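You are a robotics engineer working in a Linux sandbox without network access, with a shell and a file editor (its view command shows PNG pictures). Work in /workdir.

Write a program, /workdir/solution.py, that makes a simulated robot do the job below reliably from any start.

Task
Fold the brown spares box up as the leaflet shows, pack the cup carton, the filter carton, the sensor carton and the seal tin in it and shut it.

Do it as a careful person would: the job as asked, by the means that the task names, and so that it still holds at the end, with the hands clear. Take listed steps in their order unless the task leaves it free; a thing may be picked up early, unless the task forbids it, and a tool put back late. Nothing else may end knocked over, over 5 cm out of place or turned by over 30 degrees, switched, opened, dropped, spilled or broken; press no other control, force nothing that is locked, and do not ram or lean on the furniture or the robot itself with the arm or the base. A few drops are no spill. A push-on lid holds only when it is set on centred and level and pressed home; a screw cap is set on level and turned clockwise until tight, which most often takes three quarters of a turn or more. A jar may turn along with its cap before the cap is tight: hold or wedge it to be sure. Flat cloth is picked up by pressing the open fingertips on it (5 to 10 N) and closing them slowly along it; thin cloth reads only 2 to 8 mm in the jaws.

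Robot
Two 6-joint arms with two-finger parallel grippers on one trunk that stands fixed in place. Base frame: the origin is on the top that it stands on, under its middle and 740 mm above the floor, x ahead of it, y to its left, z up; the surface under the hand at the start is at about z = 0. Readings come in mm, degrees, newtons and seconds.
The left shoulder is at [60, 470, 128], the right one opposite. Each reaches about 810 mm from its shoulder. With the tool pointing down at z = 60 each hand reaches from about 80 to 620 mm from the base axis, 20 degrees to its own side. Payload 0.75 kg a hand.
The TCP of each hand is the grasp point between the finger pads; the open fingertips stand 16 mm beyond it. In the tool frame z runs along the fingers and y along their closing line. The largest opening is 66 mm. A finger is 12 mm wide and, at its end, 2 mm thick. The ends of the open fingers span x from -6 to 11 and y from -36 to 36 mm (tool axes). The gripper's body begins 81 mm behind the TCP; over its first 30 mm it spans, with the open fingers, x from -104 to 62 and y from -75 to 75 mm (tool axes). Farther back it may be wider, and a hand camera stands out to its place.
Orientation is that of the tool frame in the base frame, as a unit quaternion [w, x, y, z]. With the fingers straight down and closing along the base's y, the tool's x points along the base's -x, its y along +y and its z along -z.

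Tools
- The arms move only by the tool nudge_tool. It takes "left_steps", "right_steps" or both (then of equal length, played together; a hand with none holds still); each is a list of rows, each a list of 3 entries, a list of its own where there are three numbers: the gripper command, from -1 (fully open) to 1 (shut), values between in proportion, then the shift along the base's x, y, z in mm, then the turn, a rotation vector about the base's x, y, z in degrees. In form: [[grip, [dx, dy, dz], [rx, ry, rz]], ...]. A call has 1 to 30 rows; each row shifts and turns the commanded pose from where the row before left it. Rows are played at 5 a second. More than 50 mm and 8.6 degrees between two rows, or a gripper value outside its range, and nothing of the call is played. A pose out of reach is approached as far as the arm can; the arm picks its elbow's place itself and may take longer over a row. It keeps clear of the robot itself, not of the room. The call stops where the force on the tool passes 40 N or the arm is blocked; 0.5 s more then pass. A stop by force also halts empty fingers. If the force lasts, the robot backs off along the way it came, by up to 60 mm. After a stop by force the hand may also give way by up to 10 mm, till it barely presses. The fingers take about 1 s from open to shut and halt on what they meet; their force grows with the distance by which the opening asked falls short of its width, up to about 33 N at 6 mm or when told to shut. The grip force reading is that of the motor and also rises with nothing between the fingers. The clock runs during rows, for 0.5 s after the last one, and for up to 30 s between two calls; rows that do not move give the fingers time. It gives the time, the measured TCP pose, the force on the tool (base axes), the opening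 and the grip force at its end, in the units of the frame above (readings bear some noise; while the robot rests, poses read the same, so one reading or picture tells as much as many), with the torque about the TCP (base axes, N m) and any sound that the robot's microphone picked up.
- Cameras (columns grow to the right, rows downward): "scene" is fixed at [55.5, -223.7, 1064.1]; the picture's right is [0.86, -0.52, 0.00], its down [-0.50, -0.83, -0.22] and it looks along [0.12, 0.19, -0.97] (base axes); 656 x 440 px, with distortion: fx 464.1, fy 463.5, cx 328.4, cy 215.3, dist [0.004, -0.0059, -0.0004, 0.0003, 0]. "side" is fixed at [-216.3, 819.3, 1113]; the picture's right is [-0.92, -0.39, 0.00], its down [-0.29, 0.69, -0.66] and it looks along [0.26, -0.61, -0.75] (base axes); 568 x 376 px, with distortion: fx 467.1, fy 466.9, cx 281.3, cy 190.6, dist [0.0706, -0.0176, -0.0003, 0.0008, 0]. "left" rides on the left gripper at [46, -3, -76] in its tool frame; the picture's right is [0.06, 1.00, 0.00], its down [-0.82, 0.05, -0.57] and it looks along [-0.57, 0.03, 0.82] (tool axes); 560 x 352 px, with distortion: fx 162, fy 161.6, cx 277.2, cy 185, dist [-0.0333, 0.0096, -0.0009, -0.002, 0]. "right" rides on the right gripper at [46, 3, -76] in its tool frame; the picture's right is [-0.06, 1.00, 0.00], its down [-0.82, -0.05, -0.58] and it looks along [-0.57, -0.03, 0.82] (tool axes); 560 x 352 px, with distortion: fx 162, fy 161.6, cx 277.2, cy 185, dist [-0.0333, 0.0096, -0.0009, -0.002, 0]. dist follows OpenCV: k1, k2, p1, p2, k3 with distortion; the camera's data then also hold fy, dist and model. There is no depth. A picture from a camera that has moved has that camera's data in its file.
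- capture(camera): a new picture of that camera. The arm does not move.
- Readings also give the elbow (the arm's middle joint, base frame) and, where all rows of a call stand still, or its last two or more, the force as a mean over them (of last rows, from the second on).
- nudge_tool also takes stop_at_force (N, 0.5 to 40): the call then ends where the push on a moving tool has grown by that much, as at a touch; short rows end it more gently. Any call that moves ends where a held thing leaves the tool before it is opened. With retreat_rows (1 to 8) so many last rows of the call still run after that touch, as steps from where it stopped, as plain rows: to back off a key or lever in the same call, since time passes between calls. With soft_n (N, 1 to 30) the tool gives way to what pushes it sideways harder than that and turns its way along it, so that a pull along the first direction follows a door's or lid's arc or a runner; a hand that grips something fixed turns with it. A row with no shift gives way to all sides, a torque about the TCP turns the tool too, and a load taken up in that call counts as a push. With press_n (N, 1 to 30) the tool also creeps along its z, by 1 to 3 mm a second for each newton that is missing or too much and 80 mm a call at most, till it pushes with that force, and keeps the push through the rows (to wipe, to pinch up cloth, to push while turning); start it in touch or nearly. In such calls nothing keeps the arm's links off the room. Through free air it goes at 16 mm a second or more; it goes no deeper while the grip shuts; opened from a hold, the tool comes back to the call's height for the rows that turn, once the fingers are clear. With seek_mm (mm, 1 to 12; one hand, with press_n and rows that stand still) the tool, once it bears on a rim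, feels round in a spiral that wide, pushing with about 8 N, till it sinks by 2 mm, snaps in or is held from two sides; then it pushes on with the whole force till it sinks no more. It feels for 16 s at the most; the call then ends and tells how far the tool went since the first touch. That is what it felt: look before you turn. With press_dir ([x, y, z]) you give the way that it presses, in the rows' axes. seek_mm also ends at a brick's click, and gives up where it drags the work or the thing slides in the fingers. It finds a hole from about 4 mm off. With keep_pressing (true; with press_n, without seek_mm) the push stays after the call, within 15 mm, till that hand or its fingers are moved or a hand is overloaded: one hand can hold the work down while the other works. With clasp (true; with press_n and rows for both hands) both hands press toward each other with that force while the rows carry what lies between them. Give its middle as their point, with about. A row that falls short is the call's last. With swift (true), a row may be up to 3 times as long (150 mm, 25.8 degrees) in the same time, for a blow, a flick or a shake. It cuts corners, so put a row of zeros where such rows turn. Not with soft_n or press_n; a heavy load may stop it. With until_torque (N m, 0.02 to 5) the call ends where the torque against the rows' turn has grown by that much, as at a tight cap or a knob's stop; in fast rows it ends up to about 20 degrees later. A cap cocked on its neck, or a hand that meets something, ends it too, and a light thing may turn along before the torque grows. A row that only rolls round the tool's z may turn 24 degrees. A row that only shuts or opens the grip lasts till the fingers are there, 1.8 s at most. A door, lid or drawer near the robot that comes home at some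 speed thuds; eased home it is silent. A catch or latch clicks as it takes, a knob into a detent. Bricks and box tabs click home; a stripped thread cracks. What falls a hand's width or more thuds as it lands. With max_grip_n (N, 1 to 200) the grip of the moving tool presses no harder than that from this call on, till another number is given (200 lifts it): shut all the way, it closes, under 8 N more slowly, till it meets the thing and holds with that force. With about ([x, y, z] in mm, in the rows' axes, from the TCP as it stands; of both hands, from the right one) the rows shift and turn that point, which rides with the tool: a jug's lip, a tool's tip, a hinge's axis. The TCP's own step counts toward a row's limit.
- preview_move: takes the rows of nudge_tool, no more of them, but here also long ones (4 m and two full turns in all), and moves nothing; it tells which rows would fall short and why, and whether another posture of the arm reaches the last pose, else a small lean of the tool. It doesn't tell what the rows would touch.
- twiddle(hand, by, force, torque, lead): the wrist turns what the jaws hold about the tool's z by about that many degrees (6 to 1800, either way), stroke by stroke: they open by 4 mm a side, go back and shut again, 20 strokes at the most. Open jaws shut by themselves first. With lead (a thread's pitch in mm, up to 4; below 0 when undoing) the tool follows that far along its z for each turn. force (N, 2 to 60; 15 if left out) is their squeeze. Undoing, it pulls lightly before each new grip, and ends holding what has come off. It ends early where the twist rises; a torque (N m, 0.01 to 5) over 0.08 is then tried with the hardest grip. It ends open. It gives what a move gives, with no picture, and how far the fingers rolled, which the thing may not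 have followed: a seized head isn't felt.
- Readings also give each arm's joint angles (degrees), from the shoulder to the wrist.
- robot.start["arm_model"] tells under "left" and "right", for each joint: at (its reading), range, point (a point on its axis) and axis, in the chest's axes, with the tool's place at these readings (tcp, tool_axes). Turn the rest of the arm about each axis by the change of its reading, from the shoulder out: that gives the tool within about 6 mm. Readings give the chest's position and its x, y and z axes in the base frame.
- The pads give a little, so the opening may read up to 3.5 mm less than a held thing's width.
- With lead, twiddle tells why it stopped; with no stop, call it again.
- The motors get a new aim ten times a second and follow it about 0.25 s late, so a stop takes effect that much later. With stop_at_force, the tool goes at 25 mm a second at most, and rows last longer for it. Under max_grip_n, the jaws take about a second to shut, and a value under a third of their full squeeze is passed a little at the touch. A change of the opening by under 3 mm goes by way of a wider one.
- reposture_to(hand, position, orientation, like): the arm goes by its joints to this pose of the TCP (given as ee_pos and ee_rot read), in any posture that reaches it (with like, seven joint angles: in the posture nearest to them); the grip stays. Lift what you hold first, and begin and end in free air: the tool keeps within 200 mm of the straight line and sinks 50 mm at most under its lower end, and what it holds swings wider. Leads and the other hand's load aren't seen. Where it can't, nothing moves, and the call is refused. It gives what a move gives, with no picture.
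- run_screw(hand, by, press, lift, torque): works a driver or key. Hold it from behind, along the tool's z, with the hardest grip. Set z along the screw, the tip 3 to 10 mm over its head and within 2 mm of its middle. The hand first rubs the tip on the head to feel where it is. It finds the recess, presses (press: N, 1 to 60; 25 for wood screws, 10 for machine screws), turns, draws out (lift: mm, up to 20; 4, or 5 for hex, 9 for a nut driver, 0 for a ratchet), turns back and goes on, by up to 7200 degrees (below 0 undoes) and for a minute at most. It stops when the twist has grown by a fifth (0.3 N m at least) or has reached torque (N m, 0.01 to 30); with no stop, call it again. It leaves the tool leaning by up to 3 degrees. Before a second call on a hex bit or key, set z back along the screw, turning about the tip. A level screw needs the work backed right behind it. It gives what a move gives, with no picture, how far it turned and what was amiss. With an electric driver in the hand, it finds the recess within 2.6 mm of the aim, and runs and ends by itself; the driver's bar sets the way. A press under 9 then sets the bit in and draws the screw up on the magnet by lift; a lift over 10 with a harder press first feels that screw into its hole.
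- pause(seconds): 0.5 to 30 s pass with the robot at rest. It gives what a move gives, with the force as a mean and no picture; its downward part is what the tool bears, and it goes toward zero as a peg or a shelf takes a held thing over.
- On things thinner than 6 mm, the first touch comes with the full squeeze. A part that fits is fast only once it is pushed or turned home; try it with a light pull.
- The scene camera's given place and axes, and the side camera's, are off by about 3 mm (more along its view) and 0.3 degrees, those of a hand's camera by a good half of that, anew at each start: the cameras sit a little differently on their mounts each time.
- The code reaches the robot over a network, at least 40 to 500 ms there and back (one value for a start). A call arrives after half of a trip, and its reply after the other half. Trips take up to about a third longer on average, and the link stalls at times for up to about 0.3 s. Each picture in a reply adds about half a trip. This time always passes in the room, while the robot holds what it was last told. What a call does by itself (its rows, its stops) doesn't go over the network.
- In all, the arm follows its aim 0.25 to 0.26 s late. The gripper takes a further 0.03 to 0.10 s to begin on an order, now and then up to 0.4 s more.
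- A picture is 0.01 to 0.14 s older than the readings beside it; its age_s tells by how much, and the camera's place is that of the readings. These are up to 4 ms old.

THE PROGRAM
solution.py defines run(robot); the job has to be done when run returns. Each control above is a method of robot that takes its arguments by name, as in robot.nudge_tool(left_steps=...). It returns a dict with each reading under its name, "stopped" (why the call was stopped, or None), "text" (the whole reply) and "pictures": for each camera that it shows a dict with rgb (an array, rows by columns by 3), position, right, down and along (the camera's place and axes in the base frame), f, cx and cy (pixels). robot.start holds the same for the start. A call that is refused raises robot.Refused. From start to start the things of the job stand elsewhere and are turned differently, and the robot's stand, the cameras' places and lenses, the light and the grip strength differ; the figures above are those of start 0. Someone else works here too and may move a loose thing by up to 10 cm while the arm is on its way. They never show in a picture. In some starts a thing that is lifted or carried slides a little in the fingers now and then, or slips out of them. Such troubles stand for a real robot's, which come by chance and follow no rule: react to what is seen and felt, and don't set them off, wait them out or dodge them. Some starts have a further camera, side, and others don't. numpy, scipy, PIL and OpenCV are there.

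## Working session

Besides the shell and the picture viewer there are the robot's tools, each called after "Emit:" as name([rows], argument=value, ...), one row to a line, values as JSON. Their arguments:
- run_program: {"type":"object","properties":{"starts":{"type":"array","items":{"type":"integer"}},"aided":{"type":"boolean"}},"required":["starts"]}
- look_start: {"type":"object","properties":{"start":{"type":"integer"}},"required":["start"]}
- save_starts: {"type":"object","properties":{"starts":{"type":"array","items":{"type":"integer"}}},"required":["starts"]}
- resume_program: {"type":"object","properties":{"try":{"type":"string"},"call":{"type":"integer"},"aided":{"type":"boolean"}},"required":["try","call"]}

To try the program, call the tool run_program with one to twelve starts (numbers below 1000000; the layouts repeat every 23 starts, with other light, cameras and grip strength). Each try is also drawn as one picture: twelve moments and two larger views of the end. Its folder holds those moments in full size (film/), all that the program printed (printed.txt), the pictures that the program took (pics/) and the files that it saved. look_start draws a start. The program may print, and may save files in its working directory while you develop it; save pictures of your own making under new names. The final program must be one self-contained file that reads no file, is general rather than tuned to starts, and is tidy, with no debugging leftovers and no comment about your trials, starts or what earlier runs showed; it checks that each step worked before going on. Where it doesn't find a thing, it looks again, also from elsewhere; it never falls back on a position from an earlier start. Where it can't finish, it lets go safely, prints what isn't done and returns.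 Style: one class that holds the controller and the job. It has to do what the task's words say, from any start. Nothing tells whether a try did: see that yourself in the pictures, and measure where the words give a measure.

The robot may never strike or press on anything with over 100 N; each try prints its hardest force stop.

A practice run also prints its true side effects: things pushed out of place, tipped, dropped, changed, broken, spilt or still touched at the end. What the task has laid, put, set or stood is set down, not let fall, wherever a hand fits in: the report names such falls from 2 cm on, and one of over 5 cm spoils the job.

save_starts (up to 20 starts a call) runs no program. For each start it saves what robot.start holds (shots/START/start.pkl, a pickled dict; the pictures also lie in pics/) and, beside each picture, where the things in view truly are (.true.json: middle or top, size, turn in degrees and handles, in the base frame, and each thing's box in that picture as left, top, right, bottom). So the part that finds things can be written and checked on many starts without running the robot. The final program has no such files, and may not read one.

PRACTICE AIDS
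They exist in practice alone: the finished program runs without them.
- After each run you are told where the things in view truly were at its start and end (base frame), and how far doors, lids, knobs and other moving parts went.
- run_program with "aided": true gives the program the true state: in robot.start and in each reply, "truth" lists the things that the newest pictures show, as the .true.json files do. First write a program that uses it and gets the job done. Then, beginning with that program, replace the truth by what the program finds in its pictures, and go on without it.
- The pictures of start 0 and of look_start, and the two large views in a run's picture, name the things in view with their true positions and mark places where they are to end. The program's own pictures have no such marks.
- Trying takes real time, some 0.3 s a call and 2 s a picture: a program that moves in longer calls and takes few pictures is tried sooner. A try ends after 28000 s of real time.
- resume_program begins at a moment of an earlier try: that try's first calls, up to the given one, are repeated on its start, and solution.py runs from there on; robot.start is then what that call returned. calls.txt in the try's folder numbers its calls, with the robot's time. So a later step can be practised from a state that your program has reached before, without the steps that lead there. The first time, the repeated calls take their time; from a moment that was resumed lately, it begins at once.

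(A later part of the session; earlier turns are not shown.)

Emit:
run_program(starts=[209,210,211,212,213,214,215,216,217,218,219,220])

```text
start 209: the program ran to its end; ended at 1117 s after 565 calls; force stops 0; side effects: none; picture: runs/068_start209/film.png
truly, at the start (base frame, mm): brown spares box middle [179.0, -135.0, 2.0], turned -145.0 degrees; cup carton middle [260.0, 365.0, 15.0], turned -74.0 degrees; brown spares box inside top [180.0, -136.0, 3.0], turned -145.0 degrees; filter carton middle [280.0, 280.0, 14.0], turned -83.0 degrees; sensor carton middle [177.0, 347.0, 14.0], turned -81.0 degrees; seal tin middle [194.0, 261.0, 14.0], turned -78.0 degrees; brown spares box lid flap middle [337.0, -357.0, 2.0], turned to 0.0 degrees (shut 90.0, open 0.0); spares tray middle [227.0, 314.0, 6.0], turned -78.0 degrees; brown spares box lid middle [287.0, -286.0, 2.0], turned to -0.0 degrees (shut 90.0, open 0.0); brown spares box right lid wing middle [199.0, -353.0, 2.0], turned to 0.0 degrees (shut 90.0, open 0.0); brown spares box left lid wing middle [379.0, -225.0, 2.0], turned to 0.0 degrees (shut 90.0, open 0.0); brown spares box back wall middle [235.0, -213.0, 2.0], turned to -0.0 degrees (shut 90.0, open 0.0); brown spares box right back ear middle [136.0, -282.0, 2.0], turned to 0.0 degrees (shut 90.0, open 0.0); brown spares box left back ear middle [333.0, -142.0, 2.0], turned to 0.0 degrees (shut 90.0, open 0.0)
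truly, at the end (base frame, mm): brown spares box middle [202.0, 8.0, 2.0], turned 176.0 degrees; brown spares box inside top [202.0, 6.0, 3.0], turned 176.0 degrees; spares tray middle [227.0, 314.0, 6.0], turned -78.0 degrees; brown spares box wall top middle [206.0, 76.0, 50.0], turned to 80.5 degrees (shut 90.0, open 0.0); brown spares box front wall middle [207.0, 80.0, 26.0], turned to 89.5 degrees (shut 90.0, open 0.0); brown spares box inner wall middle [206.0, 73.0, 27.0], turned to 98.5 degrees (shut 90.0, open 0.0); brown spares box lid flap middle [206.0, 68.0, 24.0], turned to 84.9 degrees (shut 90.0, open 0.0); brown spares box back wall middle [197.0, -64.0, 26.0], turned to 87.5 degrees (shut 90.0, open 0.0)
truly, parts that move: brown spares box lid flap turns from 90 (shut) to 0 (open) degrees: 0 at the start, -18.9 to 125.6 on the way, 84.9 at the end; brown spares box lid turns from 90 (shut) to 0 (open) degrees: -0 at the start, -0.2 to 94.9 on the way, 94.9 at the end; brown spares box right lid wing turns from 90 (shut) to 0 (open) degrees: 0 at the start, 0 to 165.8 on the way, 96.7 at the end; brown spares box left lid wing turns from 90 (shut) to 0 (open) degrees: 0 at the start, 0 to 166.8 on the way, 97.5 at the end; brown spares box back wall turns from 90 (shut) to 0 (open) degrees: -0 at the start, -1.2 to 90.5 on the way, 87.5 at the end; brown spares box right back ear turns from 90 (shut) to 0 (open) degrees: 0 at the start, -19.8 to 137.5 on the way, 90 at the end; brown spares box left back ear turns from 90 (shut) to 0 (open) degrees: 0 at the start, -23.1 to 137.4 on the way, 89.4 at the end; brown spares box left side turns from 90 (shut) to 0 (open) degrees: 0 at the start, -0.1 to 144.5 on the way, 89.7 at the end

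start 210: the program ran to its end; ended at 1474 s after 623 calls; force stops 0; side effects: none; picture: runs/068_start210/film.png
truly, at the start (base frame, mm): brown spares box middle [184.0, 133.0, 2.0], turned 27.0 degrees; cup carton middle [120.0, -290.0, 15.0], turned 148.0 degrees; brown spares box inside top [183.0, 135.0, 3.0], turned 27.0 degrees; filter carton middle [49.0, -239.0, 14.0], turned 139.0 degrees; sensor carton middle [170.0, -221.0, 14.0], turned 141.0 degrees; seal tin middle [101.0, -169.0, 14.0], turned 144.0 degrees; brown spares box right lid wing middle [197.0, 352.0, 2.0], turned to 0.0 degrees (shut 90.0, open 0.0); brown spares box right back ear middle [248.0, 273.0, 2.0], turned to 0.0 degrees (shut 90.0, open 0.0); brown spares box right side middle [292.0, 188.0, 2.0], turned to 0.0 degrees (shut 90.0, open 0.0); spares tray middle [111.0, -230.0, 6.0], turned 144.0 degrees; leaflet middle [486.0, 111.0, 133.0], turned -78.0 degrees; brown spares box lid middle [100.0, 300.0, 2.0], turned to 0.0 degrees (shut 90.0, open 0.0); brown spares box lid flap middle [61.0, 376.0, 2.0], turned to 0.0 degrees (shut 90.0, open 0.0); brown spares box back wall middle [141.0, 219.0, 2.0], turned to -0.0 degrees (shut 90.0, open 0.0); brown spares box right front ear middle [336.0, 101.0, 2.0], turned to -0.0 degrees (shut 90.0, open 0.0)
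truly, at the end (base frame, mm): brown spares box middle [189.0, -6.0, 2.0], turned 2.0 degrees; brown spares box inside top [189.0, -4.0, 3.0], turned 2.0 degrees; leaflet middle [486.0, 111.0, 133.0], turned -78.0 degrees; brown spares box right back ear middle [257.0, 64.0, 26.0], turned to 89.4 degrees (shut 90.0, open 0.0); spares tray middle [109.0, -232.0, 6.0], turned 144.0 degrees; brown spares box wall top middle [191.0, -75.0, 50.0], turned to 80.7 degrees (shut 90.0, open 0.0); brown spares box front wall middle [191.0, -78.0, 26.0], turned to 89.5 degrees (shut 90.0, open 0.0); brown spares box inner wall middle [191.0, -71.0, 27.0], turned to 98.4 degrees (shut 90.0, open 0.0); brown spares box back wall middle [187.0, 67.0, 26.0], turned to 87.4 degrees (shut 90.0, open 0.0); brown spares box lid flap middle [191.0, -66.0, 28.0], turned to 86.2 degrees (shut 90.0, open 0.0)
truly, parts that move: brown spares box right lid wing turns from 90 (shut) to 0 (open) degrees: 0 at the start, 0 to 165.7 on the way, 96.9 at the end; brown spares box right back ear turns from 90 (shut) to 0 (open) degrees: 0 at the start, -30.4 to 135.4 on the way, 89.4 at the end; brown spares box right side turns from 90 (shut) to 0 (open) degrees: 0 at the start, -0.1 to 147.3 on the way, 89.7 at the end; brown spares box lid turns from 90 (shut) to 0 (open) degrees: 0 at the start, -0.2 to 93.8 on the way, 93.5 at the end; brown spares box lid flap turns from 90 (shut) to 0 (open) degrees: 0 at the start, -27.9 to 120.6 on the way, 86.2 at the end; brown spares box back wall turns from 90 (shut) to 0 (open) degrees: -0 at the start, -1.3 to 90.6 on the way, 87.4 at the end; brown spares box right front ear turns from 90 (shut) to 0 (open) degrees: -0 at the start, -30.5 to 136.9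 on the way, 89.6 at the end; brown spares box left back ear turns from 90 (shut) to 0 (open) degrees: 0 at the start, -28.9 to 138.8 on the way, 89.4 at the end

start 211: the program ran to its end; ended at 1033 s after 558 calls; force stops 0; side effects: none; picture: runs/068_start211/film.png
truly, at the start (base frame, mm): brown spares box middle [179.0, 67.0, 2.0], turned 37.0 degrees; cup carton middle [271.0, -327.0, 15.0], turned -83.0 degrees; brown spares box inside top [178.0, 69.0, 3.0], turned 37.0 degrees; filter carton middle [277.0, -414.0, 14.0], turned -92.0 degrees; sensor carton middle [186.0, -332.0, 14.0], turned -90.0 degrees; seal tin middle [190.0, -419.0, 14.0], turned -87.0 degrees; spares tray middle [231.0, -373.0, 6.0], turned -87.0 degrees; brown spares box right lid wing middle [154.0, 285.0, 2.0], turned to 0.0 degrees (shut 90.0, open 0.0); brown spares box right back ear middle [219.0, 216.0, 2.0], turned to 0.0 degrees (shut 90.0, open 0.0); brown spares box right side middle [276.0, 140.0, 2.0], turned to 0.0 degrees (shut 90.0, open 0.0)
truly, at the end (base frame, mm): brown spares box middle [190.0, -11.0, 2.0], turned 3.0 degrees; brown spares box inside top [190.0, -9.0, 3.0], turned 3.0 degrees; spares tray middle [230.0, -373.0, 6.0], turned -87.0 degrees; leaflet middle [468.0, 33.0, 133.0], turned -91.0 degrees; brown spares box wall top middle [194.0, -79.0, 50.0], turned to 80.5 degrees (shut 90.0, open 0.0); brown spares box right back ear middle [256.0, 62.0, 26.0], turned to 89.4 degrees (shut 90.0, open 0.0); brown spares box front wall middle [194.0, -82.0, 26.0], turned to 89.5 degrees (shut 90.0, open 0.0); brown spares box inner wall middle [194.0, -75.0, 27.0], turned to 98.5 degrees (shut 90.0, open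 0.0); brown spares box lid flap middle [194.0, -71.0, 28.0], turned to 86.2 degrees (shut 90.0, open 0.0); brown spares box back wall middle [186.0, 62.0, 26.0], turned to 87.4 degrees (shut 90.0, open 0.0)
truly, parts that move: brown spares box right lid wing turns from 90 (shut) to 0 (open) degrees: 0 at the start, -0.4 to 164.9 on the way, 96.4 at the end; brown spares box right back ear turns from 90 (shut) to 0 (open) degrees: 0 at the start, -11.5 to 137.9 on the way, 89.4 at the end; brown spares box right side turns from 90 (shut) to 0 (open) degrees: 0 at the start, 0 to 140 on the way, 89.6 at the end; brown spares box inner wall turns from 90 (shut) to 0 (open) degrees: -0 at the start, -0 to 109.3 on the way, 98.5 at the end; brown spares box right front ear turns from 90 (shut) to 0 (open) degrees: -0 at the start, -11.6 to 137.3 on the way, 89.6 at the end; brown spares box back wall turns from 90 (shut) to 0 (open) degrees: -0 at the start, -1.1 to 90.6 on the way, 87.4 at the end; brown spares box lid turns from 90 (shut) to 0 (open) degrees: -0 at the start, -0.2 to 93.5 on the way, 93.5 at the end; brown spares box left back ear turns from 90 (shut) to 0 (open) degrees: 0 at the start, -19.4 to 138.4 on the way, 89.4 at the end

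start 212: the program ran to its end; ended at 1234 s after 530 calls; force stops 0; side effects: none; picture: runs/068_start212/film.png
truly, at the start (base frame, mm): brown spares box middle [174.0, -128.0, 2.0], turned 160.0 degrees; cup carton middle [253.0, 334.0, 15.0], turned -86.0 degrees; brown spares box inside top [173.0, -130.0, 3.0], turned 160.0 degrees; filter carton middle [254.0, 247.0, 14.0], turned -95.0 degrees; sensor carton middle [168.0, 334.0, 14.0], turned -93.0 degrees; seal tin middle [167.0, 247.0, 14.0], turned -90.0 degrees; brown spares box inner wall middle [225.0, 13.0, 2.0], turned to 0.0 degrees (shut 90.0, open 0.0); brown spares box wall top middle [216.0, -12.0, 2.0], turned to -0.0 degrees (shut 90.0, open 0.0); brown spares box left front ear middle [320.0, -77.0, 2.0], turned to -0.0 degrees (shut 90.0, open 0.0); brown spares box front wall middle [207.0, -38.0, 2.0], turned to -0.0 degrees (shut 90.0, open 0.0); brown spares box left side middle [287.0, -169.0, 2.0], turned to 0.0 degrees (shut 90.0, open 0.0); brown spares box right front ear middle [94.0, 5.0, 2.0], turned to -0.0 degrees (shut 90.0, open 0.0); brown spares box right side middle [61.0, -87.0, 2.0], turned to 0.0 degrees (shut 90.0, open 0.0); spares tray middle [210.0, 291.0, 6.0], turned -90.0 degrees; brown spares box left back ear middle [255.0, -259.0, 2.0], turned to 0.0 degrees (shut 90.0, open 0.0); brown spares box back wall middle [141.0, -218.0, 2.0], turned to -0.0 degrees (shut 90.0, open 0.0)
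truly, at the end (base frame, mm): brown spares box inside top [191.0, 1.0, 3.0], turned 176.0 degrees; spares tray middle [210.0, 291.0, 6.0], turned -90.0 degrees; brown spares box wall top middle [197.0, 71.0, 50.0], turned to 85.8 degrees (shut 90.0, open 0.0); brown spares box front wall middle [197.0, 75.0, 26.0], turned to 89.4 degrees (shut 90.0, open 0.0); brown spares box inner wall middle [196.0, 67.0, 26.0], turned to 93.4 degrees (shut 90.0, open 0.0); brown spares box back wall middle [186.0, -70.0, 26.0], turned to 87.5 degrees (shut 90.0, open 0.0); brown spares box lid flap middle [196.0, 63.0, 25.0], turned to 85.2 degrees (shut 90.0, open 0.0); brown spares box left lid wing middle [281.0, -8.0, 29.0], turned to 96.8 degrees (shut 90.0, open 0.0)
truly, parts that move: brown spares box inner wall turns from 90 (shut) to 0 (open) degrees: 0 at the start, 0 to 108 on the way, 93.4 at the end; brown spares box wall top turns from 90 (shut) to 0 (open) degrees: -0 at the start, -0.1 to 98.7 on the way, 85.8 at the end; brown spares box left front ear turns from 90 (shut) to 0 (open) degrees: -0 at the start, -17.3 to 136.6 on the way, 89.6 at the end; brown spares box front wall turns from 90 (shut) to 0 (open) degrees: -0 at the start, -0.1 to 90.7 on the way, 89.4 at the end; brown spares box left side turns from 90 (shut) to 0 (open) degrees: 0 at the start, -0.1 to 142.3 on the way, 89.8 at the end; brown spares box right front ear turns from 90 (shut) to 0 (open) degrees: -0 at the start, -18.1 to 135.2 on the way, 89.6 at the end; brown spares box right side turns from 90 (shut) to 0 (open) degrees: 0 at the start, -0.1 to 142.6 on the way, 89.7 at the end; brown spares box left back ear turns from 90 (shut) to 0 (open) degrees: 0 at the start, -17.3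 to 137.8 on the way, 89.4 at the end

start 213: the program ran to its end; ended at 1114 s after 541 calls; force stops 0; side effects: none; picture: runs/068_start213/film.png
truly, at the start (base frame, mm): brown spares box middle [151.0, 105.0, 2.0], turned 0.0 degrees; cup carton middle [161.0, -297.0, 15.0], turned -155.0 degrees; brown spares box inside top [151.0, 107.0, 3.0], turned 0.0 degrees; filter carton middle [80.0, -329.0, 14.0], turned -164.0 degrees; sensor carton middle [130.0, -218.0, 14.0], turned -162.0 degrees; seal tin middle [48.0, -248.0, 14.0], turned -159.0 degrees; brown spares box right front ear middle [272.0, 7.0, 2.0], turned to -0.0 degrees (shut 90.0, open 0.0); brown spares box right side middle [272.0, 105.0, 2.0], turned to 0.0 degrees (shut 90.0, open 0.0); brown spares box front wall middle [151.0, 9.0, 2.0], turned to -0.0 degrees (shut 90.0, open 0.0); brown spares box wall top middle [151.0, -18.0, 2.0], turned to -0.0 degrees (shut 90.0, open 0.0); brown spares box inner wall middle [151.0, -45.0, 2.0], turned to 0.0 degrees (shut 90.0, open 0.0); leaflet middle [473.0, 155.0, 133.0], turned -84.0 degrees; brown spares box right back ear middle [271.0, 200.0, 2.0], turned to 0.0 degrees (shut 90.0, open 0.0); spares tray middle [105.0, -272.0, 6.0], turned -159.0 degrees; brown spares box back wall middle [151.0, 201.0, 2.0], turned to -0.0 degrees (shut 90.0, open 0.0); brown spares box left front ear middle [31.0, 7.0, 2.0], turned to -0.0 degrees (shut 90.0, open 0.0)
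truly, at the end (base frame, mm): brown spares box middle [189.0, -11.0, 2.0], turned 5.0 degrees; brown spares box inside top [189.0, -10.0, 3.0], turned 5.0 degrees; leaflet middle [513.0, 140.0, 133.0], turned -90.0 degrees; brown spares box wall top middle [194.0, -80.0, 50.0], turned to 84.1 degrees (shut 90.0, open 0.0); spares tray middle [101.0, -269.0, 6.0], turned -159.0 degrees; brown spares box right back ear middle [252.0, 63.0, 26.0], turned to 89.4 degrees (shut 90.0, open 0.0); brown spares box front wall middle [195.0, -83.0, 26.0], turned to 89.4 degrees (shut 90.0, open 0.0); brown spares box inner wall middle [194.0, -76.0, 27.0], turned to 95.0 degrees (shut 90.0, open 0.0); brown spares box lid flap middle [194.0, -71.0, 30.0], turned to 87.1 degrees (shut 90.0, open 0.0); brown spares box right side middle [285.0, -3.0, 26.0], turned to 89.6 degrees (shut 90.0, open 0.0); brown spares box back wall middle [183.0, 61.0, 26.0], turned to 87.4 degrees (shut 90.0, open 0.0); brown spares box right lid wing middle [278.0, 0.0, 32.0], turned to 97.4 degrees (shut 90.0, open 0.0)
truly, parts that move: brown spares box right front ear turns from 90 (shut) to 0 (open) degrees: -0 at the start, -12.3 to 137.6 on the way, 89.6 at the end; brown spares box right side turns from 90 (shut) to 0 (open) degrees: 0 at the start, 0 to 140.4 on the way, 89.6 at the end; brown spares box front wall turns from 90 (shut) to 0 (open) degrees: -0 at the start, -0.1 to 90.7 on the way, 89.4 at the end; brown spares box wall top turns from 90 (shut) to 0 (open) degrees: -0 at the start, -0.2 to 98.3 on the way, 84.1 at the end; brown spares box inner wall turns from 90 (shut) to 0 (open) degrees: 0 at the start, 0 to 109.2 on the way, 95 at the end; brown spares box right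 back ear turns from 90 (shut) to 0 (open) degrees: 0 at the start, -12.3 to 138.3 on the way, 89.4 at the end; brown spares box back wall turns from 90 (shut) to 0 (open) degrees: -0 at the start, -1.2 to 90.5 on the way, 87.4 at the end; brown spares box left front ear turns from 90 (shut) to 0 (open) degrees: -0 at the start, -16.5 to 138.1 on the way, 89.6 at the end

start 214: the program ran to its end; ended at 1020 s after 534 calls; force stops 0; side effects: none; picture: runs/068_start214/film.png
truly, at the start (base frame, mm): brown spares box middle [187.0, -119.0, 2.0], turned -151.0 degrees; cup carton middle [55.0, 317.0, 15.0], turned -24.0 degrees; brown spares box inside top [187.0, -121.0, 3.0], turned -151.0 degrees; filter carton middle [133.0, 277.0, 14.0], turned -33.0 degrees; sensor carton middle [15.0, 242.0, 14.0], turned -31.0 degrees; seal tin middle [91.0, 200.0, 14.0], turned -28.0 degrees; brown spares box lid flap middle [318.0, -358.0, 2.0], turned to 0.0 degrees (shut 90.0, open 0.0); brown spares box lid middle [277.0, -282.0, 2.0], turned to -0.0 degrees (shut 90.0, open 0.0); brown spares box left lid wing middle [374.0, -232.0, 2.0], turned to 0.0 degrees (shut 90.0, open 0.0); brown spares box right lid wing middle [182.0, -338.0, 2.0], turned to 0.0 degrees (shut 90.0, open 0.0); brown spares box back wall middle [233.0, -203.0, 2.0], turned to -0.0 degrees (shut 90.0, open 0.0); brown spares box left back ear middle [338.0, -144.0, 2.0], turned to 0.0 degrees (shut 90.0, open 0.0); brown spares box right back ear middle [127.0, -261.0, 2.0], turned to 0.0 degrees (shut 90.0, open 0.0); spares tray middle [73.0, 259.0, 6.0], turned -28.0 degrees
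truly, at the end (base frame, mm): brown spares box middle [198.0, 6.0, 2.0], turned 175.0 degrees; brown spares box inside top [198.0, 5.0, 3.0], turned 175.0 degrees; brown spares box wall top middle [205.0, 75.0, 50.0], turned to 86.4 degrees (shut 90.0, open 0.0); brown spares box front wall middle [205.0, 78.0, 26.0], turned to 89.4 degrees (shut 90.0, open 0.0); brown spares box inner wall middle [204.0, 71.0, 26.0], turned to 92.7 degrees (shut 90.0, open 0.0); brown spares box lid flap middle [204.0, 66.0, 26.0], turned to 85.4 degrees (shut 90.0, open 0.0); spares tray middle [73.0, 259.0, 6.0], turned -28.0 degrees; brown spares box back wall middle [191.0, -66.0, 26.0], turned to 87.5 degrees (shut 90.0, open 0.0); brown spares box left lid wing middle [288.0, -7.0, 29.0], turned to 95.1 degrees (shut 90.0, open 0.0)
truly, parts that move: brown spares box lid flap turns from 90 (shut) to 0 (open) degrees: 0 at the start, -15.6 to 118.9 on the way, 85.4 at the end; brown spares box lid turns from 90 (shut) to 0 (open) degrees: -0 at the start, -0.2 to 94.3 on the way, 94.3 at the end; brown spares box left lid wing turns from 90 (shut) to 0 (open) degrees: 0 at the start, 0 to 171.1 on the way, 95.1 at the end; brown spares box right lid wing turns from 90 (shut) to 0 (open) degrees: 0 at the start, -0.4 to 165.6 on the way, 96.1 at the end; brown spares box back wall turns from 90 (shut) to 0 (open) degrees: -0 at the start, -1.1 to 90.5 on the way, 87.5 at the end; brown spares box left back ear turns from 90 (shut) to 0 (open) degrees: 0 at the start, -16.2 to 137.6 on the way, 89.4 at the end; brown spares box right back ear turns from 90 (shut) to 0 (open) degrees: 0 at the start, -17 to 138.3 on the way, 89.7 at the end; brown spares box left side turns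 from 90 (shut) to 0 (open) degrees: 0 at the start, -0.1 to 141.9 on the way, 89.6 at the end

start 215: the program ran to its end; ended at 1160 s after 543 calls; force stops 0; side effects: none; picture: runs/068_start215/film.png
truly, at the start (base frame, mm): brown spares box middle [224.0, 93.0, 2.0], turned -9.0 degrees; cup carton middle [165.0, -276.0, 15.0], turned 93.0 degrees; brown spares box inside top [225.0, 95.0, 3.0], turned -9.0 degrees; filter carton middle [165.0, -189.0, 14.0], turned 84.0 degrees; sensor carton middle [250.0, -276.0, 14.0], turned 86.0 degrees; seal tin middle [252.0, -189.0, 14.0], turned 89.0 degrees; brown spares box right front ear middle [328.0, -22.0, 2.0], turned to -0.0 degrees (shut 90.0, open 0.0); brown spares box front wall middle [209.0, -1.0, 2.0], turned to -0.0 degrees (shut 90.0, open 0.0); brown spares box right side middle [343.0, 74.0, 2.0], turned to 0.0 degrees (shut 90.0, open 0.0); brown spares box wall top middle [205.0, -28.0, 2.0], turned to -0.0 degrees (shut 90.0, open 0.0); brown spares box inner wall middle [201.0, -55.0, 2.0], turned to 0.0 degrees (shut 90.0, open 0.0); leaflet middle [488.0, 87.0, 133.0], turned -91.0 degrees; brown spares box right back ear middle [358.0, 168.0, 2.0], turned to 0.0 degrees (shut 90.0, open 0.0); brown spares box back wall middle [239.0, 188.0, 2.0], turned to -0.0 degrees (shut 90.0, open 0.0); brown spares box left front ear middle [90.0, 16.0, 2.0], turned to -0.0 degrees (shut 90.0, open 0.0); brown spares box left side middle [105.0, 112.0, 2.0], turned to 0.0 degrees (shut 90.0, open 0.0)
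truly, at the end (base frame, mm): brown spares box middle [187.0, -11.0, 2.0], turned 4.0 degrees; brown spares box inside top [187.0, -9.0, 3.0], turned 4.0 degrees; leaflet middle [488.0, 87.0, 133.0], turned -91.0 degrees; spares tray middle [208.0, -233.0, 6.0], turned 89.0 degrees; brown spares box right back ear middle [252.0, 62.0, 26.0], turned to 89.4 degrees (shut 90.0, open 0.0); brown spares box wall top middle [191.0, -79.0, 50.0], turned to 80.9 degrees (shut 90.0, open 0.0); brown spares box front wall middle [192.0, -82.0, 26.0], turned to 89.5 degrees (shut 90.0, open 0.0); brown spares box inner wall middle [191.0, -75.0, 27.0], turned to 98.2 degrees (shut 90.0, open 0.0); brown spares box lid flap middle [191.0, -71.0, 26.0], turned to 85.4 degrees (shut 90.0, open 0.0); brown spares box back wall middle [182.0, 62.0, 26.0], turned to 87.5 degrees (shut 90.0, open 0.0)
truly, parts that move: brown spares box right front ear turns from 90 (shut) to 0 (open) degrees: -0 at the start, -18.8 to 137.4 on the way, 89.6 at the end; brown spares box front wall turns from 90 (shut) to 0 (open) degrees: -0 at the start, -0 to 90.8 on the way, 89.5 at the end; brown spares box right side turns from 90 (shut) to 0 (open) degrees: 0 at the start, -0.1 to 142.9 on the way, 89.7 at the end; brown spares box wall top turns from 90 (shut) to 0 (open) degrees: -0 at the start, -0.2 to 98.8 on the way, 80.9 at the end; brown spares box inner wall turns from 90 (shut) to 0 (open) degrees: 0 at the start, 0 to 109.1 on the way, 98.2 at the end; brown spares box right back ear turns from 90 (shut) to 0 (open) degrees: 0 at the start, -18.8 to 138.3 on the way, 89.4 at the end; brown spares box back wall turns from 90 (shut) to 0 (open) degrees: -0 at the start, -1.1 to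 90.6 on the way, 87.5 at the end; brown spares box left front ear turns from 90 (shut) to 0 (open) degrees: -0 at the start, -22.4 to 136.7 on the way, 89.8 at the end

start 216: the program ran to its end; ended at 1327 s after 569 calls; force stops 0; side effects: none; picture: runs/068_start216/film.png
truly, at the start (base frame, mm): brown spares box middle [186.0, 85.0, 2.0], turned 11.0 degrees; cup carton middle [195.0, -299.0, 15.0], turned 110.0 degrees; brown spares box inside top [186.0, 87.0, 3.0], turned 11.0 degrees; filter carton middle [170.0, -216.0, 14.0], turned 101.0 degrees; sensor carton middle [276.0, -276.0, 14.0], turned 103.0 degrees; seal tin middle [253.0, -192.0, 14.0], turned 106.0 degrees; brown spares box right front ear middle [323.0, 13.0, 2.0], turned to -0.0 degrees (shut 90.0, open 0.0); brown spares box front wall middle [205.0, -9.0, 2.0], turned to -0.0 degrees (shut 90.0, open 0.0); brown spares box wall top middle [210.0, -36.0, 2.0], turned to -0.0 degrees (shut 90.0, open 0.0); brown spares box right side middle [305.0, 109.0, 2.0], turned to 0.0 degrees (shut 90.0, open 0.0); brown spares box inner wall middle [215.0, -62.0, 2.0], turned to 0.0 degrees (shut 90.0, open 0.0); leaflet middle [470.0, 126.0, 133.0], turned -74.0 degrees; brown spares box right back ear middle [286.0, 202.0, 2.0], turned to 0.0 degrees (shut 90.0, open 0.0); brown spares box left front ear middle [87.0, -34.0, 2.0], turned to -0.0 degrees (shut 90.0, open 0.0); brown spares box back wall middle [168.0, 179.0, 2.0], turned to -0.0 degrees (shut 90.0, open 0.0); brown spares box left side middle [68.0, 62.0, 2.0], turned to 0.0 degrees (shut 90.0, open 0.0)
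truly, at the end (base frame, mm): brown spares box middle [190.0, -6.0, 2.0], turned 3.0 degrees; brown spares box inside top [190.0, -5.0, 3.0], turned 3.0 degrees; leaflet middle [470.0, 126.0, 133.0], turned -74.0 degrees; spares tray middle [224.0, -246.0, 6.0], turned 106.0 degrees; brown spares box right back ear middle [255.0, 66.0, 26.0], turned to 89.4 degrees (shut 90.0, open 0.0); brown spares box wall top middle [194.0, -75.0, 50.0], turned to 80.6 degrees (shut 90.0, open 0.0); brown spares box front wall middle [194.0, -78.0, 26.0], turned to 89.5 degrees (shut 90.0, open 0.0); brown spares box inner wall middle [194.0, -71.0, 27.0], turned to 98.5 degrees (shut 90.0, open 0.0); brown spares box lid flap middle [193.0, -66.0, 29.0], turned to 86.9 degrees (shut 90.0, open 0.0); brown spares box back wall middle [185.0, 66.0, 26.0], turned to 87.4 degrees (shut 90.0, open 0.0)
truly, parts that move: brown spares box right front ear turns from 90 (shut) to 0 (open) degrees: -0 at the start, -14.4 to 138.1 on the way, 89.6 at the end; brown spares box front wall turns from 90 (shut) to 0 (open) degrees: -0 at the start, -0.1 to 90.7 on the way, 89.5 at the end; brown spares box wall top turns from 90 (shut) to 0 (open) degrees: -0 at the start, -0.2 to 98.1 on the way, 80.6 at the end; brown spares box right side turns from 90 (shut) to 0 (open) degrees: 0 at the start, 0 to 141.4 on the way, 89.7 at the end; brown spares box inner wall turns from 90 (shut) to 0 (open) degrees: 0 at the start, 0 to 108.7 on the way, 98.5 at the end; brown spares box right back ear turns from 90 (shut) to 0 (open) degrees: 0 at the start, -14.4 to 138.4 on the way, 89.4 at the end; brown spares box left front ear turns from 90 (shut) to 0 (open) degrees: -0 at the start, -23.7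 to 136.5 on the way, 89.6 at the end; brown spares box back wall turns from 90 (shut) to 0 (open) degrees: -0 at the start, -1.2 to 90.6 on the way, 87.4 at the end

start 217: the program ran to its end; ended at 1183 s after 582 calls; force stops 0; side effects: none; picture: runs/068_start217/film.png
truly, at the start (base frame, mm): brown spares box middle [216.0, 93.0, 2.0], turned 1.0 degrees; cup carton middle [227.0, -287.0, 15.0], turned 140.0 degrees; brown spares box inside top [216.0, 95.0, 3.0], turned 1.0 degrees; filter carton middle [164.0, -227.0, 14.0], turned 131.0 degrees; sensor carton middle [286.0, -226.0, 14.0], turned 133.0 degrees; seal tin middle [224.0, -165.0, 14.0], turned 136.0 degrees; brown spares box right front ear middle [338.0, -2.0, 2.0], turned to -0.0 degrees (shut 90.0, open 0.0); brown spares box wall top middle [218.0, -30.0, 2.0], turned to -0.0 degrees (shut 90.0, open 0.0); brown spares box front wall middle [218.0, -3.0, 2.0], turned to -0.0 degrees (shut 90.0, open 0.0); brown spares box inner wall middle [219.0, -57.0, 2.0], turned to 0.0 degrees (shut 90.0, open 0.0); brown spares box right side middle [336.0, 96.0, 2.0], turned to 0.0 degrees (shut 90.0, open 0.0); leaflet middle [492.0, 107.0, 133.0], turned -85.0 degrees; brown spares box left front ear middle [97.0, -7.0, 2.0], turned to -0.0 degrees (shut 90.0, open 0.0); spares tray middle [226.0, -226.0, 6.0], turned 136.0 degrees; brown spares box right back ear middle [334.0, 191.0, 2.0], turned to 0.0 degrees (shut 90.0, open 0.0); brown spares box back wall middle [214.0, 189.0, 2.0], turned to -0.0 degrees (shut 90.0, open 0.0)
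truly, at the end (base frame, mm): brown spares box middle [185.0, -13.0, 2.0], turned 4.0 degrees; brown spares box inside top [185.0, -12.0, 3.0], turned 4.0 degrees; leaflet middle [492.0, 107.0, 133.0], turned -85.0 degrees; spares tray middle [226.0, -226.0, 6.0], turned 136.0 degrees; brown spares box wall top middle [190.0, -82.0, 50.0], turned to 81.3 degrees (shut 90.0, open 0.0); brown spares box right back ear middle [250.0, 59.0, 26.0], turned to 89.4 degrees (shut 90.0, open 0.0); brown spares box front wall middle [190.0, -85.0, 26.0], turned to 89.5 degrees (shut 90.0, open 0.0); brown spares box inner wall middle [189.0, -78.0, 27.0], turned to 97.8 degrees (shut 90.0, open 0.0); brown spares box lid flap middle [189.0, -73.0, 27.0], turned to 85.9 degrees (shut 90.0, open 0.0)
truly, parts that move: brown spares box right front ear turns from 90 (shut) to 0 (open) degrees: -0 at the start, -17.6 to 136.4 on the way, 89.6 at the end; brown spares box wall top turns from 90 (shut) to 0 (open) degrees: -0 at the start, -0 to 98.8 on the way, 81.3 at the end; brown spares box front wall turns from 90 (shut) to 0 (open) degrees: -0 at the start, -0 to 90.7 on the way, 89.5 at the end; brown spares box inner wall turns from 90 (shut) to 0 (open) degrees: 0 at the start, 0 to 107.3 on the way, 97.8 at the end; brown spares box right side turns from 90 (shut) to 0 (open) degrees: 0 at the start, -0.1 to 142.4 on the way, 89.7 at the end; brown spares box left front ear turns from 90 (shut) to 0 (open) degrees: -0 at the start, -23.3 to 137.8 on the way, 89.7 at the end; brown spares box right back ear turns from 90 (shut) to 0 (open) degrees: 0 at the start, -17.6 to 136.3 on the way, 89.4 at the end; brown spares box back wall turns from 90 (shut) to 0 (open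) degrees: -0 at the start, -1.1 to 90.6 on the way, 87.5 at the end

start 218: the program ran to its end; ended at 1228 s after 590 calls; force stops 0; side effects: none; picture: runs/068_start218/film.png
truly, at the start (base frame, mm): brown spares box middle [196.0, 145.0, 2.0], turned -2.0 degrees; cup carton middle [72.0, -310.0, 15.0], turned 122.0 degrees; brown spares box inside top [196.0, 146.0, 3.0], turned -2.0 degrees; filter carton middle [29.0, -234.0, 14.0], turned 113.0 degrees; sensor carton middle [146.0, -270.0, 14.0], turned 115.0 degrees; seal tin middle [106.0, -193.0, 14.0], turned 118.0 degrees; brown spares box right lid wing middle [312.0, 331.0, 2.0], turned to 0.0 degrees (shut 90.0, open 0.0); brown spares box lid flap middle [204.0, 417.0, 2.0], turned to 0.0 degrees (shut 90.0, open 0.0); spares tray middle [89.0, -252.0, 6.0], turned 118.0 degrees; brown spares box lid middle [201.0, 331.0, 2.0], turned to 0.0 degrees (shut 90.0, open 0.0); brown spares box right back ear middle [319.0, 236.0, 2.0], turned to 0.0 degrees (shut 90.0, open 0.0); brown spares box back wall middle [199.0, 240.0, 2.0], turned to -0.0 degrees (shut 90.0, open 0.0); leaflet middle [469.0, 114.0, 133.0], turned -85.0 degrees; brown spares box left lid wing middle [91.0, 337.0, 2.0], turned to 0.0 degrees (shut 90.0, open 0.0); brown spares box right side middle [316.0, 141.0, 2.0], turned to 0.0 degrees (shut 90.0, open 0.0)
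truly, at the end (base frame, mm): brown spares box middle [190.0, -8.0, 2.0], turned 2.0 degrees; brown spares box inside top [190.0, -6.0, 3.0], turned 2.0 degrees; leaflet middle [471.0, 113.0, 133.0], turned -85.0 degrees; brown spares box wall top middle [192.0, -76.0, 50.0], turned to 83.2 degrees (shut 90.0, open 0.0); spares tray middle [95.0, -249.0, 6.0], turned 119.0 degrees; brown spares box front wall middle [192.0, -80.0, 26.0], turned to 89.4 degrees (shut 90.0, open 0.0); brown spares box inner wall middle [192.0, -73.0, 27.0], turned to 95.9 degrees (shut 90.0, open 0.0); brown spares box lid flap middle [192.0, -68.0, 29.0], turned to 86.7 degrees (shut 90.0, open 0.0); brown spares box back wall middle [187.0, 65.0, 26.0], turned to 87.4 degrees (shut 90.0, open 0.0)
truly, parts that move: brown spares box right lid wing turns from 90 (shut) to 0 (open) degrees: 0 at the start, 0 to 165.1 on the way, 96.2 at the end; brown spares box lid flap turns from 90 (shut) to 0 (open) degrees: 0 at the start, -22.1 to 124.3 on the way, 86.7 at the end; brown spares box lid turns from 90 (shut) to 0 (open) degrees: 0 at the start, -0.2 to 92.9 on the way, 92.9 at the end; brown spares box right back ear turns from 90 (shut) to 0 (open) degrees: 0 at the start, -16.6 to 138.4 on the way, 89.6 at the end; brown spares box back wall turns from 90 (shut) to 0 (open) degrees: -0 at the start, -1.8 to 90.5 on the way, 87.4 at the end; brown spares box left lid wing turns from 90 (shut) to 0 (open) degrees: 0 at the start, -0.2 to 166.4 on the way, 97 at the end; brown spares box right side turns from 90 (shut) to 0 (open) degrees: 0 at the start, 0 to 142 on the way, 89.5 at the end; brown spares box right front ear turns from 90 (shut) to 0 (open) degrees: -0 at the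 start, -16.7 to 137.4 on the way, 89.6 at the end

start 219: the program ran to its end; ended at 1092 s after 550 calls; force stops 0; side effects: none; picture: runs/068_start219/film.png
truly, at the start (base frame, mm): brown spares box middle [201.0, 98.0, 2.0], turned -9.0 degrees; cup carton middle [191.0, -346.0, 15.0], turned 114.0 degrees; brown spares box inside top [201.0, 100.0, 3.0], turned -9.0 degrees; filter carton middle [161.0, -265.0, 14.0], turned 105.0 degrees; sensor carton middle [271.0, -317.0, 14.0], turned 107.0 degrees; seal tin middle [242.0, -235.0, 14.0], turned 110.0 degrees; spares tray middle [217.0, -291.0, 6.0], turned 110.0 degrees; brown spares box lid flap middle [242.0, 367.0, 2.0], turned to 0.0 degrees (shut 90.0, open 0.0); brown spares box right lid wing middle [338.0, 269.0, 2.0], turned to 0.0 degrees (shut 90.0, open 0.0); brown spares box lid middle [229.0, 282.0, 2.0], turned to 0.0 degrees (shut 90.0, open 0.0); leaflet middle [477.0, 147.0, 133.0], turned -98.0 degrees; brown spares box right back ear middle [334.0, 174.0, 2.0], turned to 0.0 degrees (shut 90.0, open 0.0); brown spares box left lid wing middle [120.0, 302.0, 2.0], turned to 0.0 degrees (shut 90.0, open 0.0); brown spares box back wall middle [215.0, 193.0, 2.0], turned to -0.0 degrees (shut 90.0, open 0.0); brown spares box inner wall middle [178.0, -50.0, 2.0], turned to 0.0 degrees (shut 90.0, open 0.0); brown spares box right front ear middle [305.0, -16.0, 2.0], turned to -0.0 degrees (shut 90.0, open 0.0)
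truly, at the end (base frame, mm): brown spares box middle [190.0, -4.0, 2.0], turned 3.0 degrees; brown spares box inside top [190.0, -3.0, 3.0], turned 3.0 degrees; leaflet middle [477.0, 147.0, 133.0], turned -98.0 degrees; spares tray middle [217.0, -291.0, 6.0], turned 110.0 degrees; brown spares box right back ear middle [256.0, 68.0, 26.0], turned to 89.4 degrees (shut 90.0, open 0.0); brown spares box wall top middle [194.0, -73.0, 50.0], turned to 80.5 degrees (shut 90.0, open 0.0); brown spares box front wall middle [194.0, -76.0, 26.0], turned to 89.5 degrees (shut 90.0, open 0.0); brown spares box inner wall middle [193.0, -69.0, 27.0], turned to 98.6 degrees (shut 90.0, open 0.0); brown spares box lid flap middle [193.0, -65.0, 27.0], turned to 85.8 degrees (shut 90.0, open 0.0); brown spares box back wall middle [186.0, 68.0, 26.0], turned to 87.5 degrees (shut 90.0, open 0.0)
truly, parts that move: brown spares box lid flap turns from 90 (shut) to 0 (open) degrees: 0 at the start, -24.5 to 120.7 on the way, 85.8 at the end; brown spares box right lid wing turns from 90 (shut) to 0 (open) degrees: 0 at the start, -0.3 to 164 on the way, 95.4 at the end; brown spares box lid turns from 90 (shut) to 0 (open) degrees: 0 at the start, -0.2 to 93.9 on the way, 93.9 at the end; brown spares box right back ear turns from 90 (shut) to 0 (open) degrees: 0 at the start, -15.8 to 138.3 on the way, 89.4 at the end; brown spares box left lid wing turns from 90 (shut) to 0 (open) degrees: 0 at the start, 0 to 164.6 on the way, 95 at the end; brown spares box back wall turns from 90 (shut) to 0 (open) degrees: -0 at the start, -1.1 to 90.6 on the way, 87.5 at the end; brown spares box inner wall turns from 90 (shut) to 0 (open) degrees: 0 at the start, 0 to 109.1 on the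 way, 98.6 at the end; brown spares box right front ear turns from 90 (shut) to 0 (open) degrees: -0 at the start, -15.9 to 137.1 on the way, 89.6 at the end

start 220: the program ran to its end; ended at 1047 s after 550 calls; force stops 0; side effects: none; picture: runs/068_start220/film.png
truly, at the start (base frame, mm): brown spares box middle [168.0, 62.0, 2.0], turned 8.0 degrees; cup carton middle [159.0, -270.0, 15.0], turned 87.0 degrees; brown spares box inside top [168.0, 63.0, 3.0], turned 8.0 degrees; filter carton middle [169.0, -183.0, 14.0], turned 78.0 degrees; sensor carton middle [244.0, -280.0, 14.0], turned 80.0 degrees; seal tin middle [255.0, -194.0, 14.0], turned 83.0 degrees; brown spares box right lid wing middle [249.0, 265.0, 2.0], turned to 0.0 degrees (shut 90.0, open 0.0); brown spares box lid flap middle [128.0, 331.0, 2.0], turned to 0.0 degrees (shut 90.0, open 0.0); leaflet middle [483.0, 123.0, 133.0], turned -105.0 degrees; brown spares box right back ear middle [273.0, 173.0, 2.0], turned to 0.0 degrees (shut 90.0, open 0.0); brown spares box lid middle [141.0, 246.0, 2.0], turned to 0.0 degrees (shut 90.0, open 0.0); spares tray middle [207.0, -232.0, 6.0], turned 83.0 degrees; brown spares box back wall middle [154.0, 157.0, 2.0], turned to -0.0 degrees (shut 90.0, open 0.0)
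truly, at the end (base frame, mm): brown spares box middle [182.0, 2.0, 2.0], turned 3.0 degrees; brown spares box inside top [182.0, 4.0, 3.0], turned 3.0 degrees; leaflet middle [483.0, 123.0, 133.0], turned -105.0 degrees; spares tray middle [207.0, -232.0, 6.0], turned 83.0 degrees; brown spares box right back ear middle [248.0, 74.0, 26.0], turned to 89.4 degrees (shut 90.0, open 0.0); brown spares box wall top middle [185.0, -66.0, 50.0], turned to 83.5 degrees (shut 90.0, open 0.0); brown spares box front wall middle [186.0, -69.0, 26.0], turned to 89.4 degrees (shut 90.0, open 0.0); brown spares box back wall middle [178.0, 75.0, 26.0], turned to 87.5 degrees (shut 90.0, open 0.0); brown spares box inner wall middle [185.0, -62.0, 27.0], turned to 95.6 degrees (shut 90.0, open 0.0); brown spares box lid flap middle [185.0, -58.0, 25.0], turned to 85.3 degrees (shut 90.0, open 0.0); brown spares box right lid wing middle [271.0, 12.0, 29.0], turned to 96.5 degrees (shut 90.0, open 0.0)
truly, parts that move: brown spares box right lid wing turns from 90 (shut) to 0 (open) degrees: 0 at the start, -0.7 to 165.6 on the way, 96.5 at the end; brown spares box lid flap turns from 90 (shut) to 0 (open) degrees: 0 at the start, -15.4 to 124.7 on the way, 85.3 at the end; brown spares box right back ear turns from 90 (shut) to 0 (open) degrees: 0 at the start, -18.6 to 138.7 on the way, 89.4 at the end; brown spares box lid turns from 90 (shut) to 0 (open) degrees: 0 at the start, -0.2 to 94.5 on the way, 94.4 at the end; brown spares box back wall turns from 90 (shut) to 0 (open) degrees: -0 at the start, -1.2 to 90.5 on the way, 87.5 at the end; brown spares box inner wall turns from 90 (shut) to 0 (open) degrees: 0 at the start, 0 to 109.9 on the way, 95.6 at the end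; brown spares box right side turns from 90 (shut) to 0 (open) degrees: 0 at the start, 0 to 142.8 on the way, 89.8 at the end; brown spares box left back ear turns from 90 (shut) to 0 (open) degrees: 0 at the start, -17.3 to 138.4 on the way, 89.4 at the end
```

```bash
cd /workdir; cmp solution.py tmp/solution_068.py && echo same file; for d in runs/068_*; do echo "== ${d: -3} printed: $(cat $d/printed.txt | head -2) | stops: $(grep -c -i 'stopped' $d/calls.txt) thuds: $(grep -c -i 'thud' $d/calls.txt) pics: $(ls $d/pics | grep -c png)"; done; ls runs/068_start213; head -5 runs/068_start213/calls.txt | cut -c1-250; ls runs/068_start213/pics | head; ls runs/068_start213/film
```

```text
same file
== 209 printed:  | stops: 0 thuds: 0 pics: 143
== 210 printed:  | stops: 0 thuds: 0 pics: 158
== 211 printed:  | stops: 0 thuds: 0 pics: 142
== 212 printed:  | stops: 0 thuds: 0 pics: 138
== 213 printed:  | stops: 0 thuds: 0 pics: 138
== 214 printed:  | stops: 0 thuds: 0 pics: 139
== 215 printed:  | stops: 0 thuds: 0 pics: 142
== 216 printed:  | stops: 0 thuds: 0 pics: 142
== 217 printed:  | stops: 0 thuds: 0 pics: 160
== 218 printed:  | stops: 0 thuds: 0 pics: 146
== 219 printed:  | stops: 0 thuds: 0 pics: 142
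== 220 printed:  | stops: 0 thuds: 0 pics: 140
calls.txt
film
film.png
pics
printed.txt
solution.py
1 2.3 s reposture_to
2 3.3 s reposture_to
3 7.1 s nudge_tool
4 8.9 s nudge_tool
5 9.1 s capture
000_left.json
000_left.png
000_right.json
000_right.png
000_scene.json
000_scene.png
000_side.json
000_side.png
006_scene.json
006_scene.png
00_0s.png
01_85s.png
02_171s.png
03_299s.png
04_450s.png
05_558s.png
06_705s.png
07_803s.png
08_908s.png
09_970s.png
10_1028s.png
11_1114s.png
```

View /workdir/runs/068_start213/film.png

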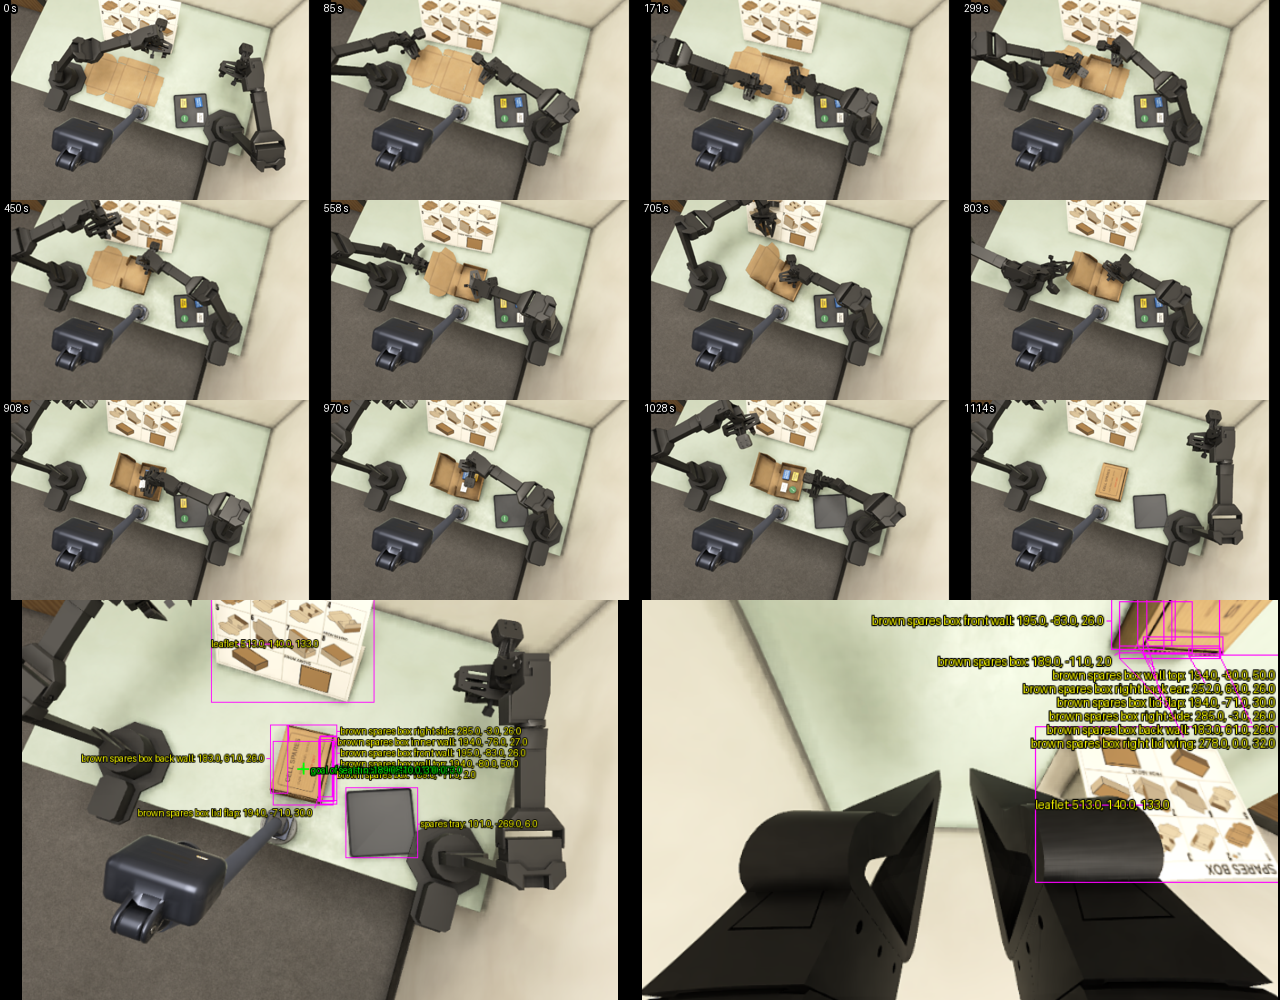

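```bash
cd /workdir && ls runs/068_start213/pics | grep png | grep "scene\|side" | tr '\n' ' '; python3 - <<'EOF'
import cv2, numpy as np, glob
fs = sorted(glob.glob('runs/068_start213/film/*.png'))
ims = [cv2.imread(f) for f in fs]
print(ims[0].shape)
h, w = ims[0].shape[:2]
tiles = []
for f, im in zip(fs, ims):
    t = im[0:int(h*.55), int(w*.2):int(w*.7)].copy()
    cv2.putText(t, f.split('/')[-1], (3, 14), 0, .5, (0,0,255), 1)
    tiles.append(t)
cv2.imwrite('tmp/v213.png', np.vstack([np.hstack(tiles[i:i+4]) for i in (0,4,8)]))
EOF
```

```text
000_scene.png 000_side.png 006_scene.png 007_side.png 021_scene.png 022_side.png 037_scene.png 038_side.png 057_scene.png 068_scene.png 084_scene.png 085_side.png 090_scene.png 102_scene.png 103_side.png 107_scene.png 122_scene.png 123_side.png 127_scene.png 138_scene.png 139_side.png 143_scene.png 155_scene.png 174_scene.png 192_scene.png 205_scene.png 209_scene.png 218_scene.png 219_side.png 251_scene.png 258_scene.png 267_scene.png 272_scene.png 276_scene.png 293_scene.png 294_side.png 302_scene.png 308_scene.png 309_side.png 317_scene.png 326_scene.png 334_scene.png 346_scene.png 356_scene.png 357_side.png 363_scene.png 373_scene.png 382_scene.png 383_side.png 392_scene.png 401_scene.png 409_scene.png 417_scene.png 418_side.png 434_scene.png 445_scene.png 461_scene.png 472_scene.png 488_scene.png 499_scene.png 514_scene.png 525_scene.png 532_scene.png 536_scene.png 537_side.png 540_scene.png 547_scene.png 562_scene.png 563_side.png (400, 640, 3)
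```

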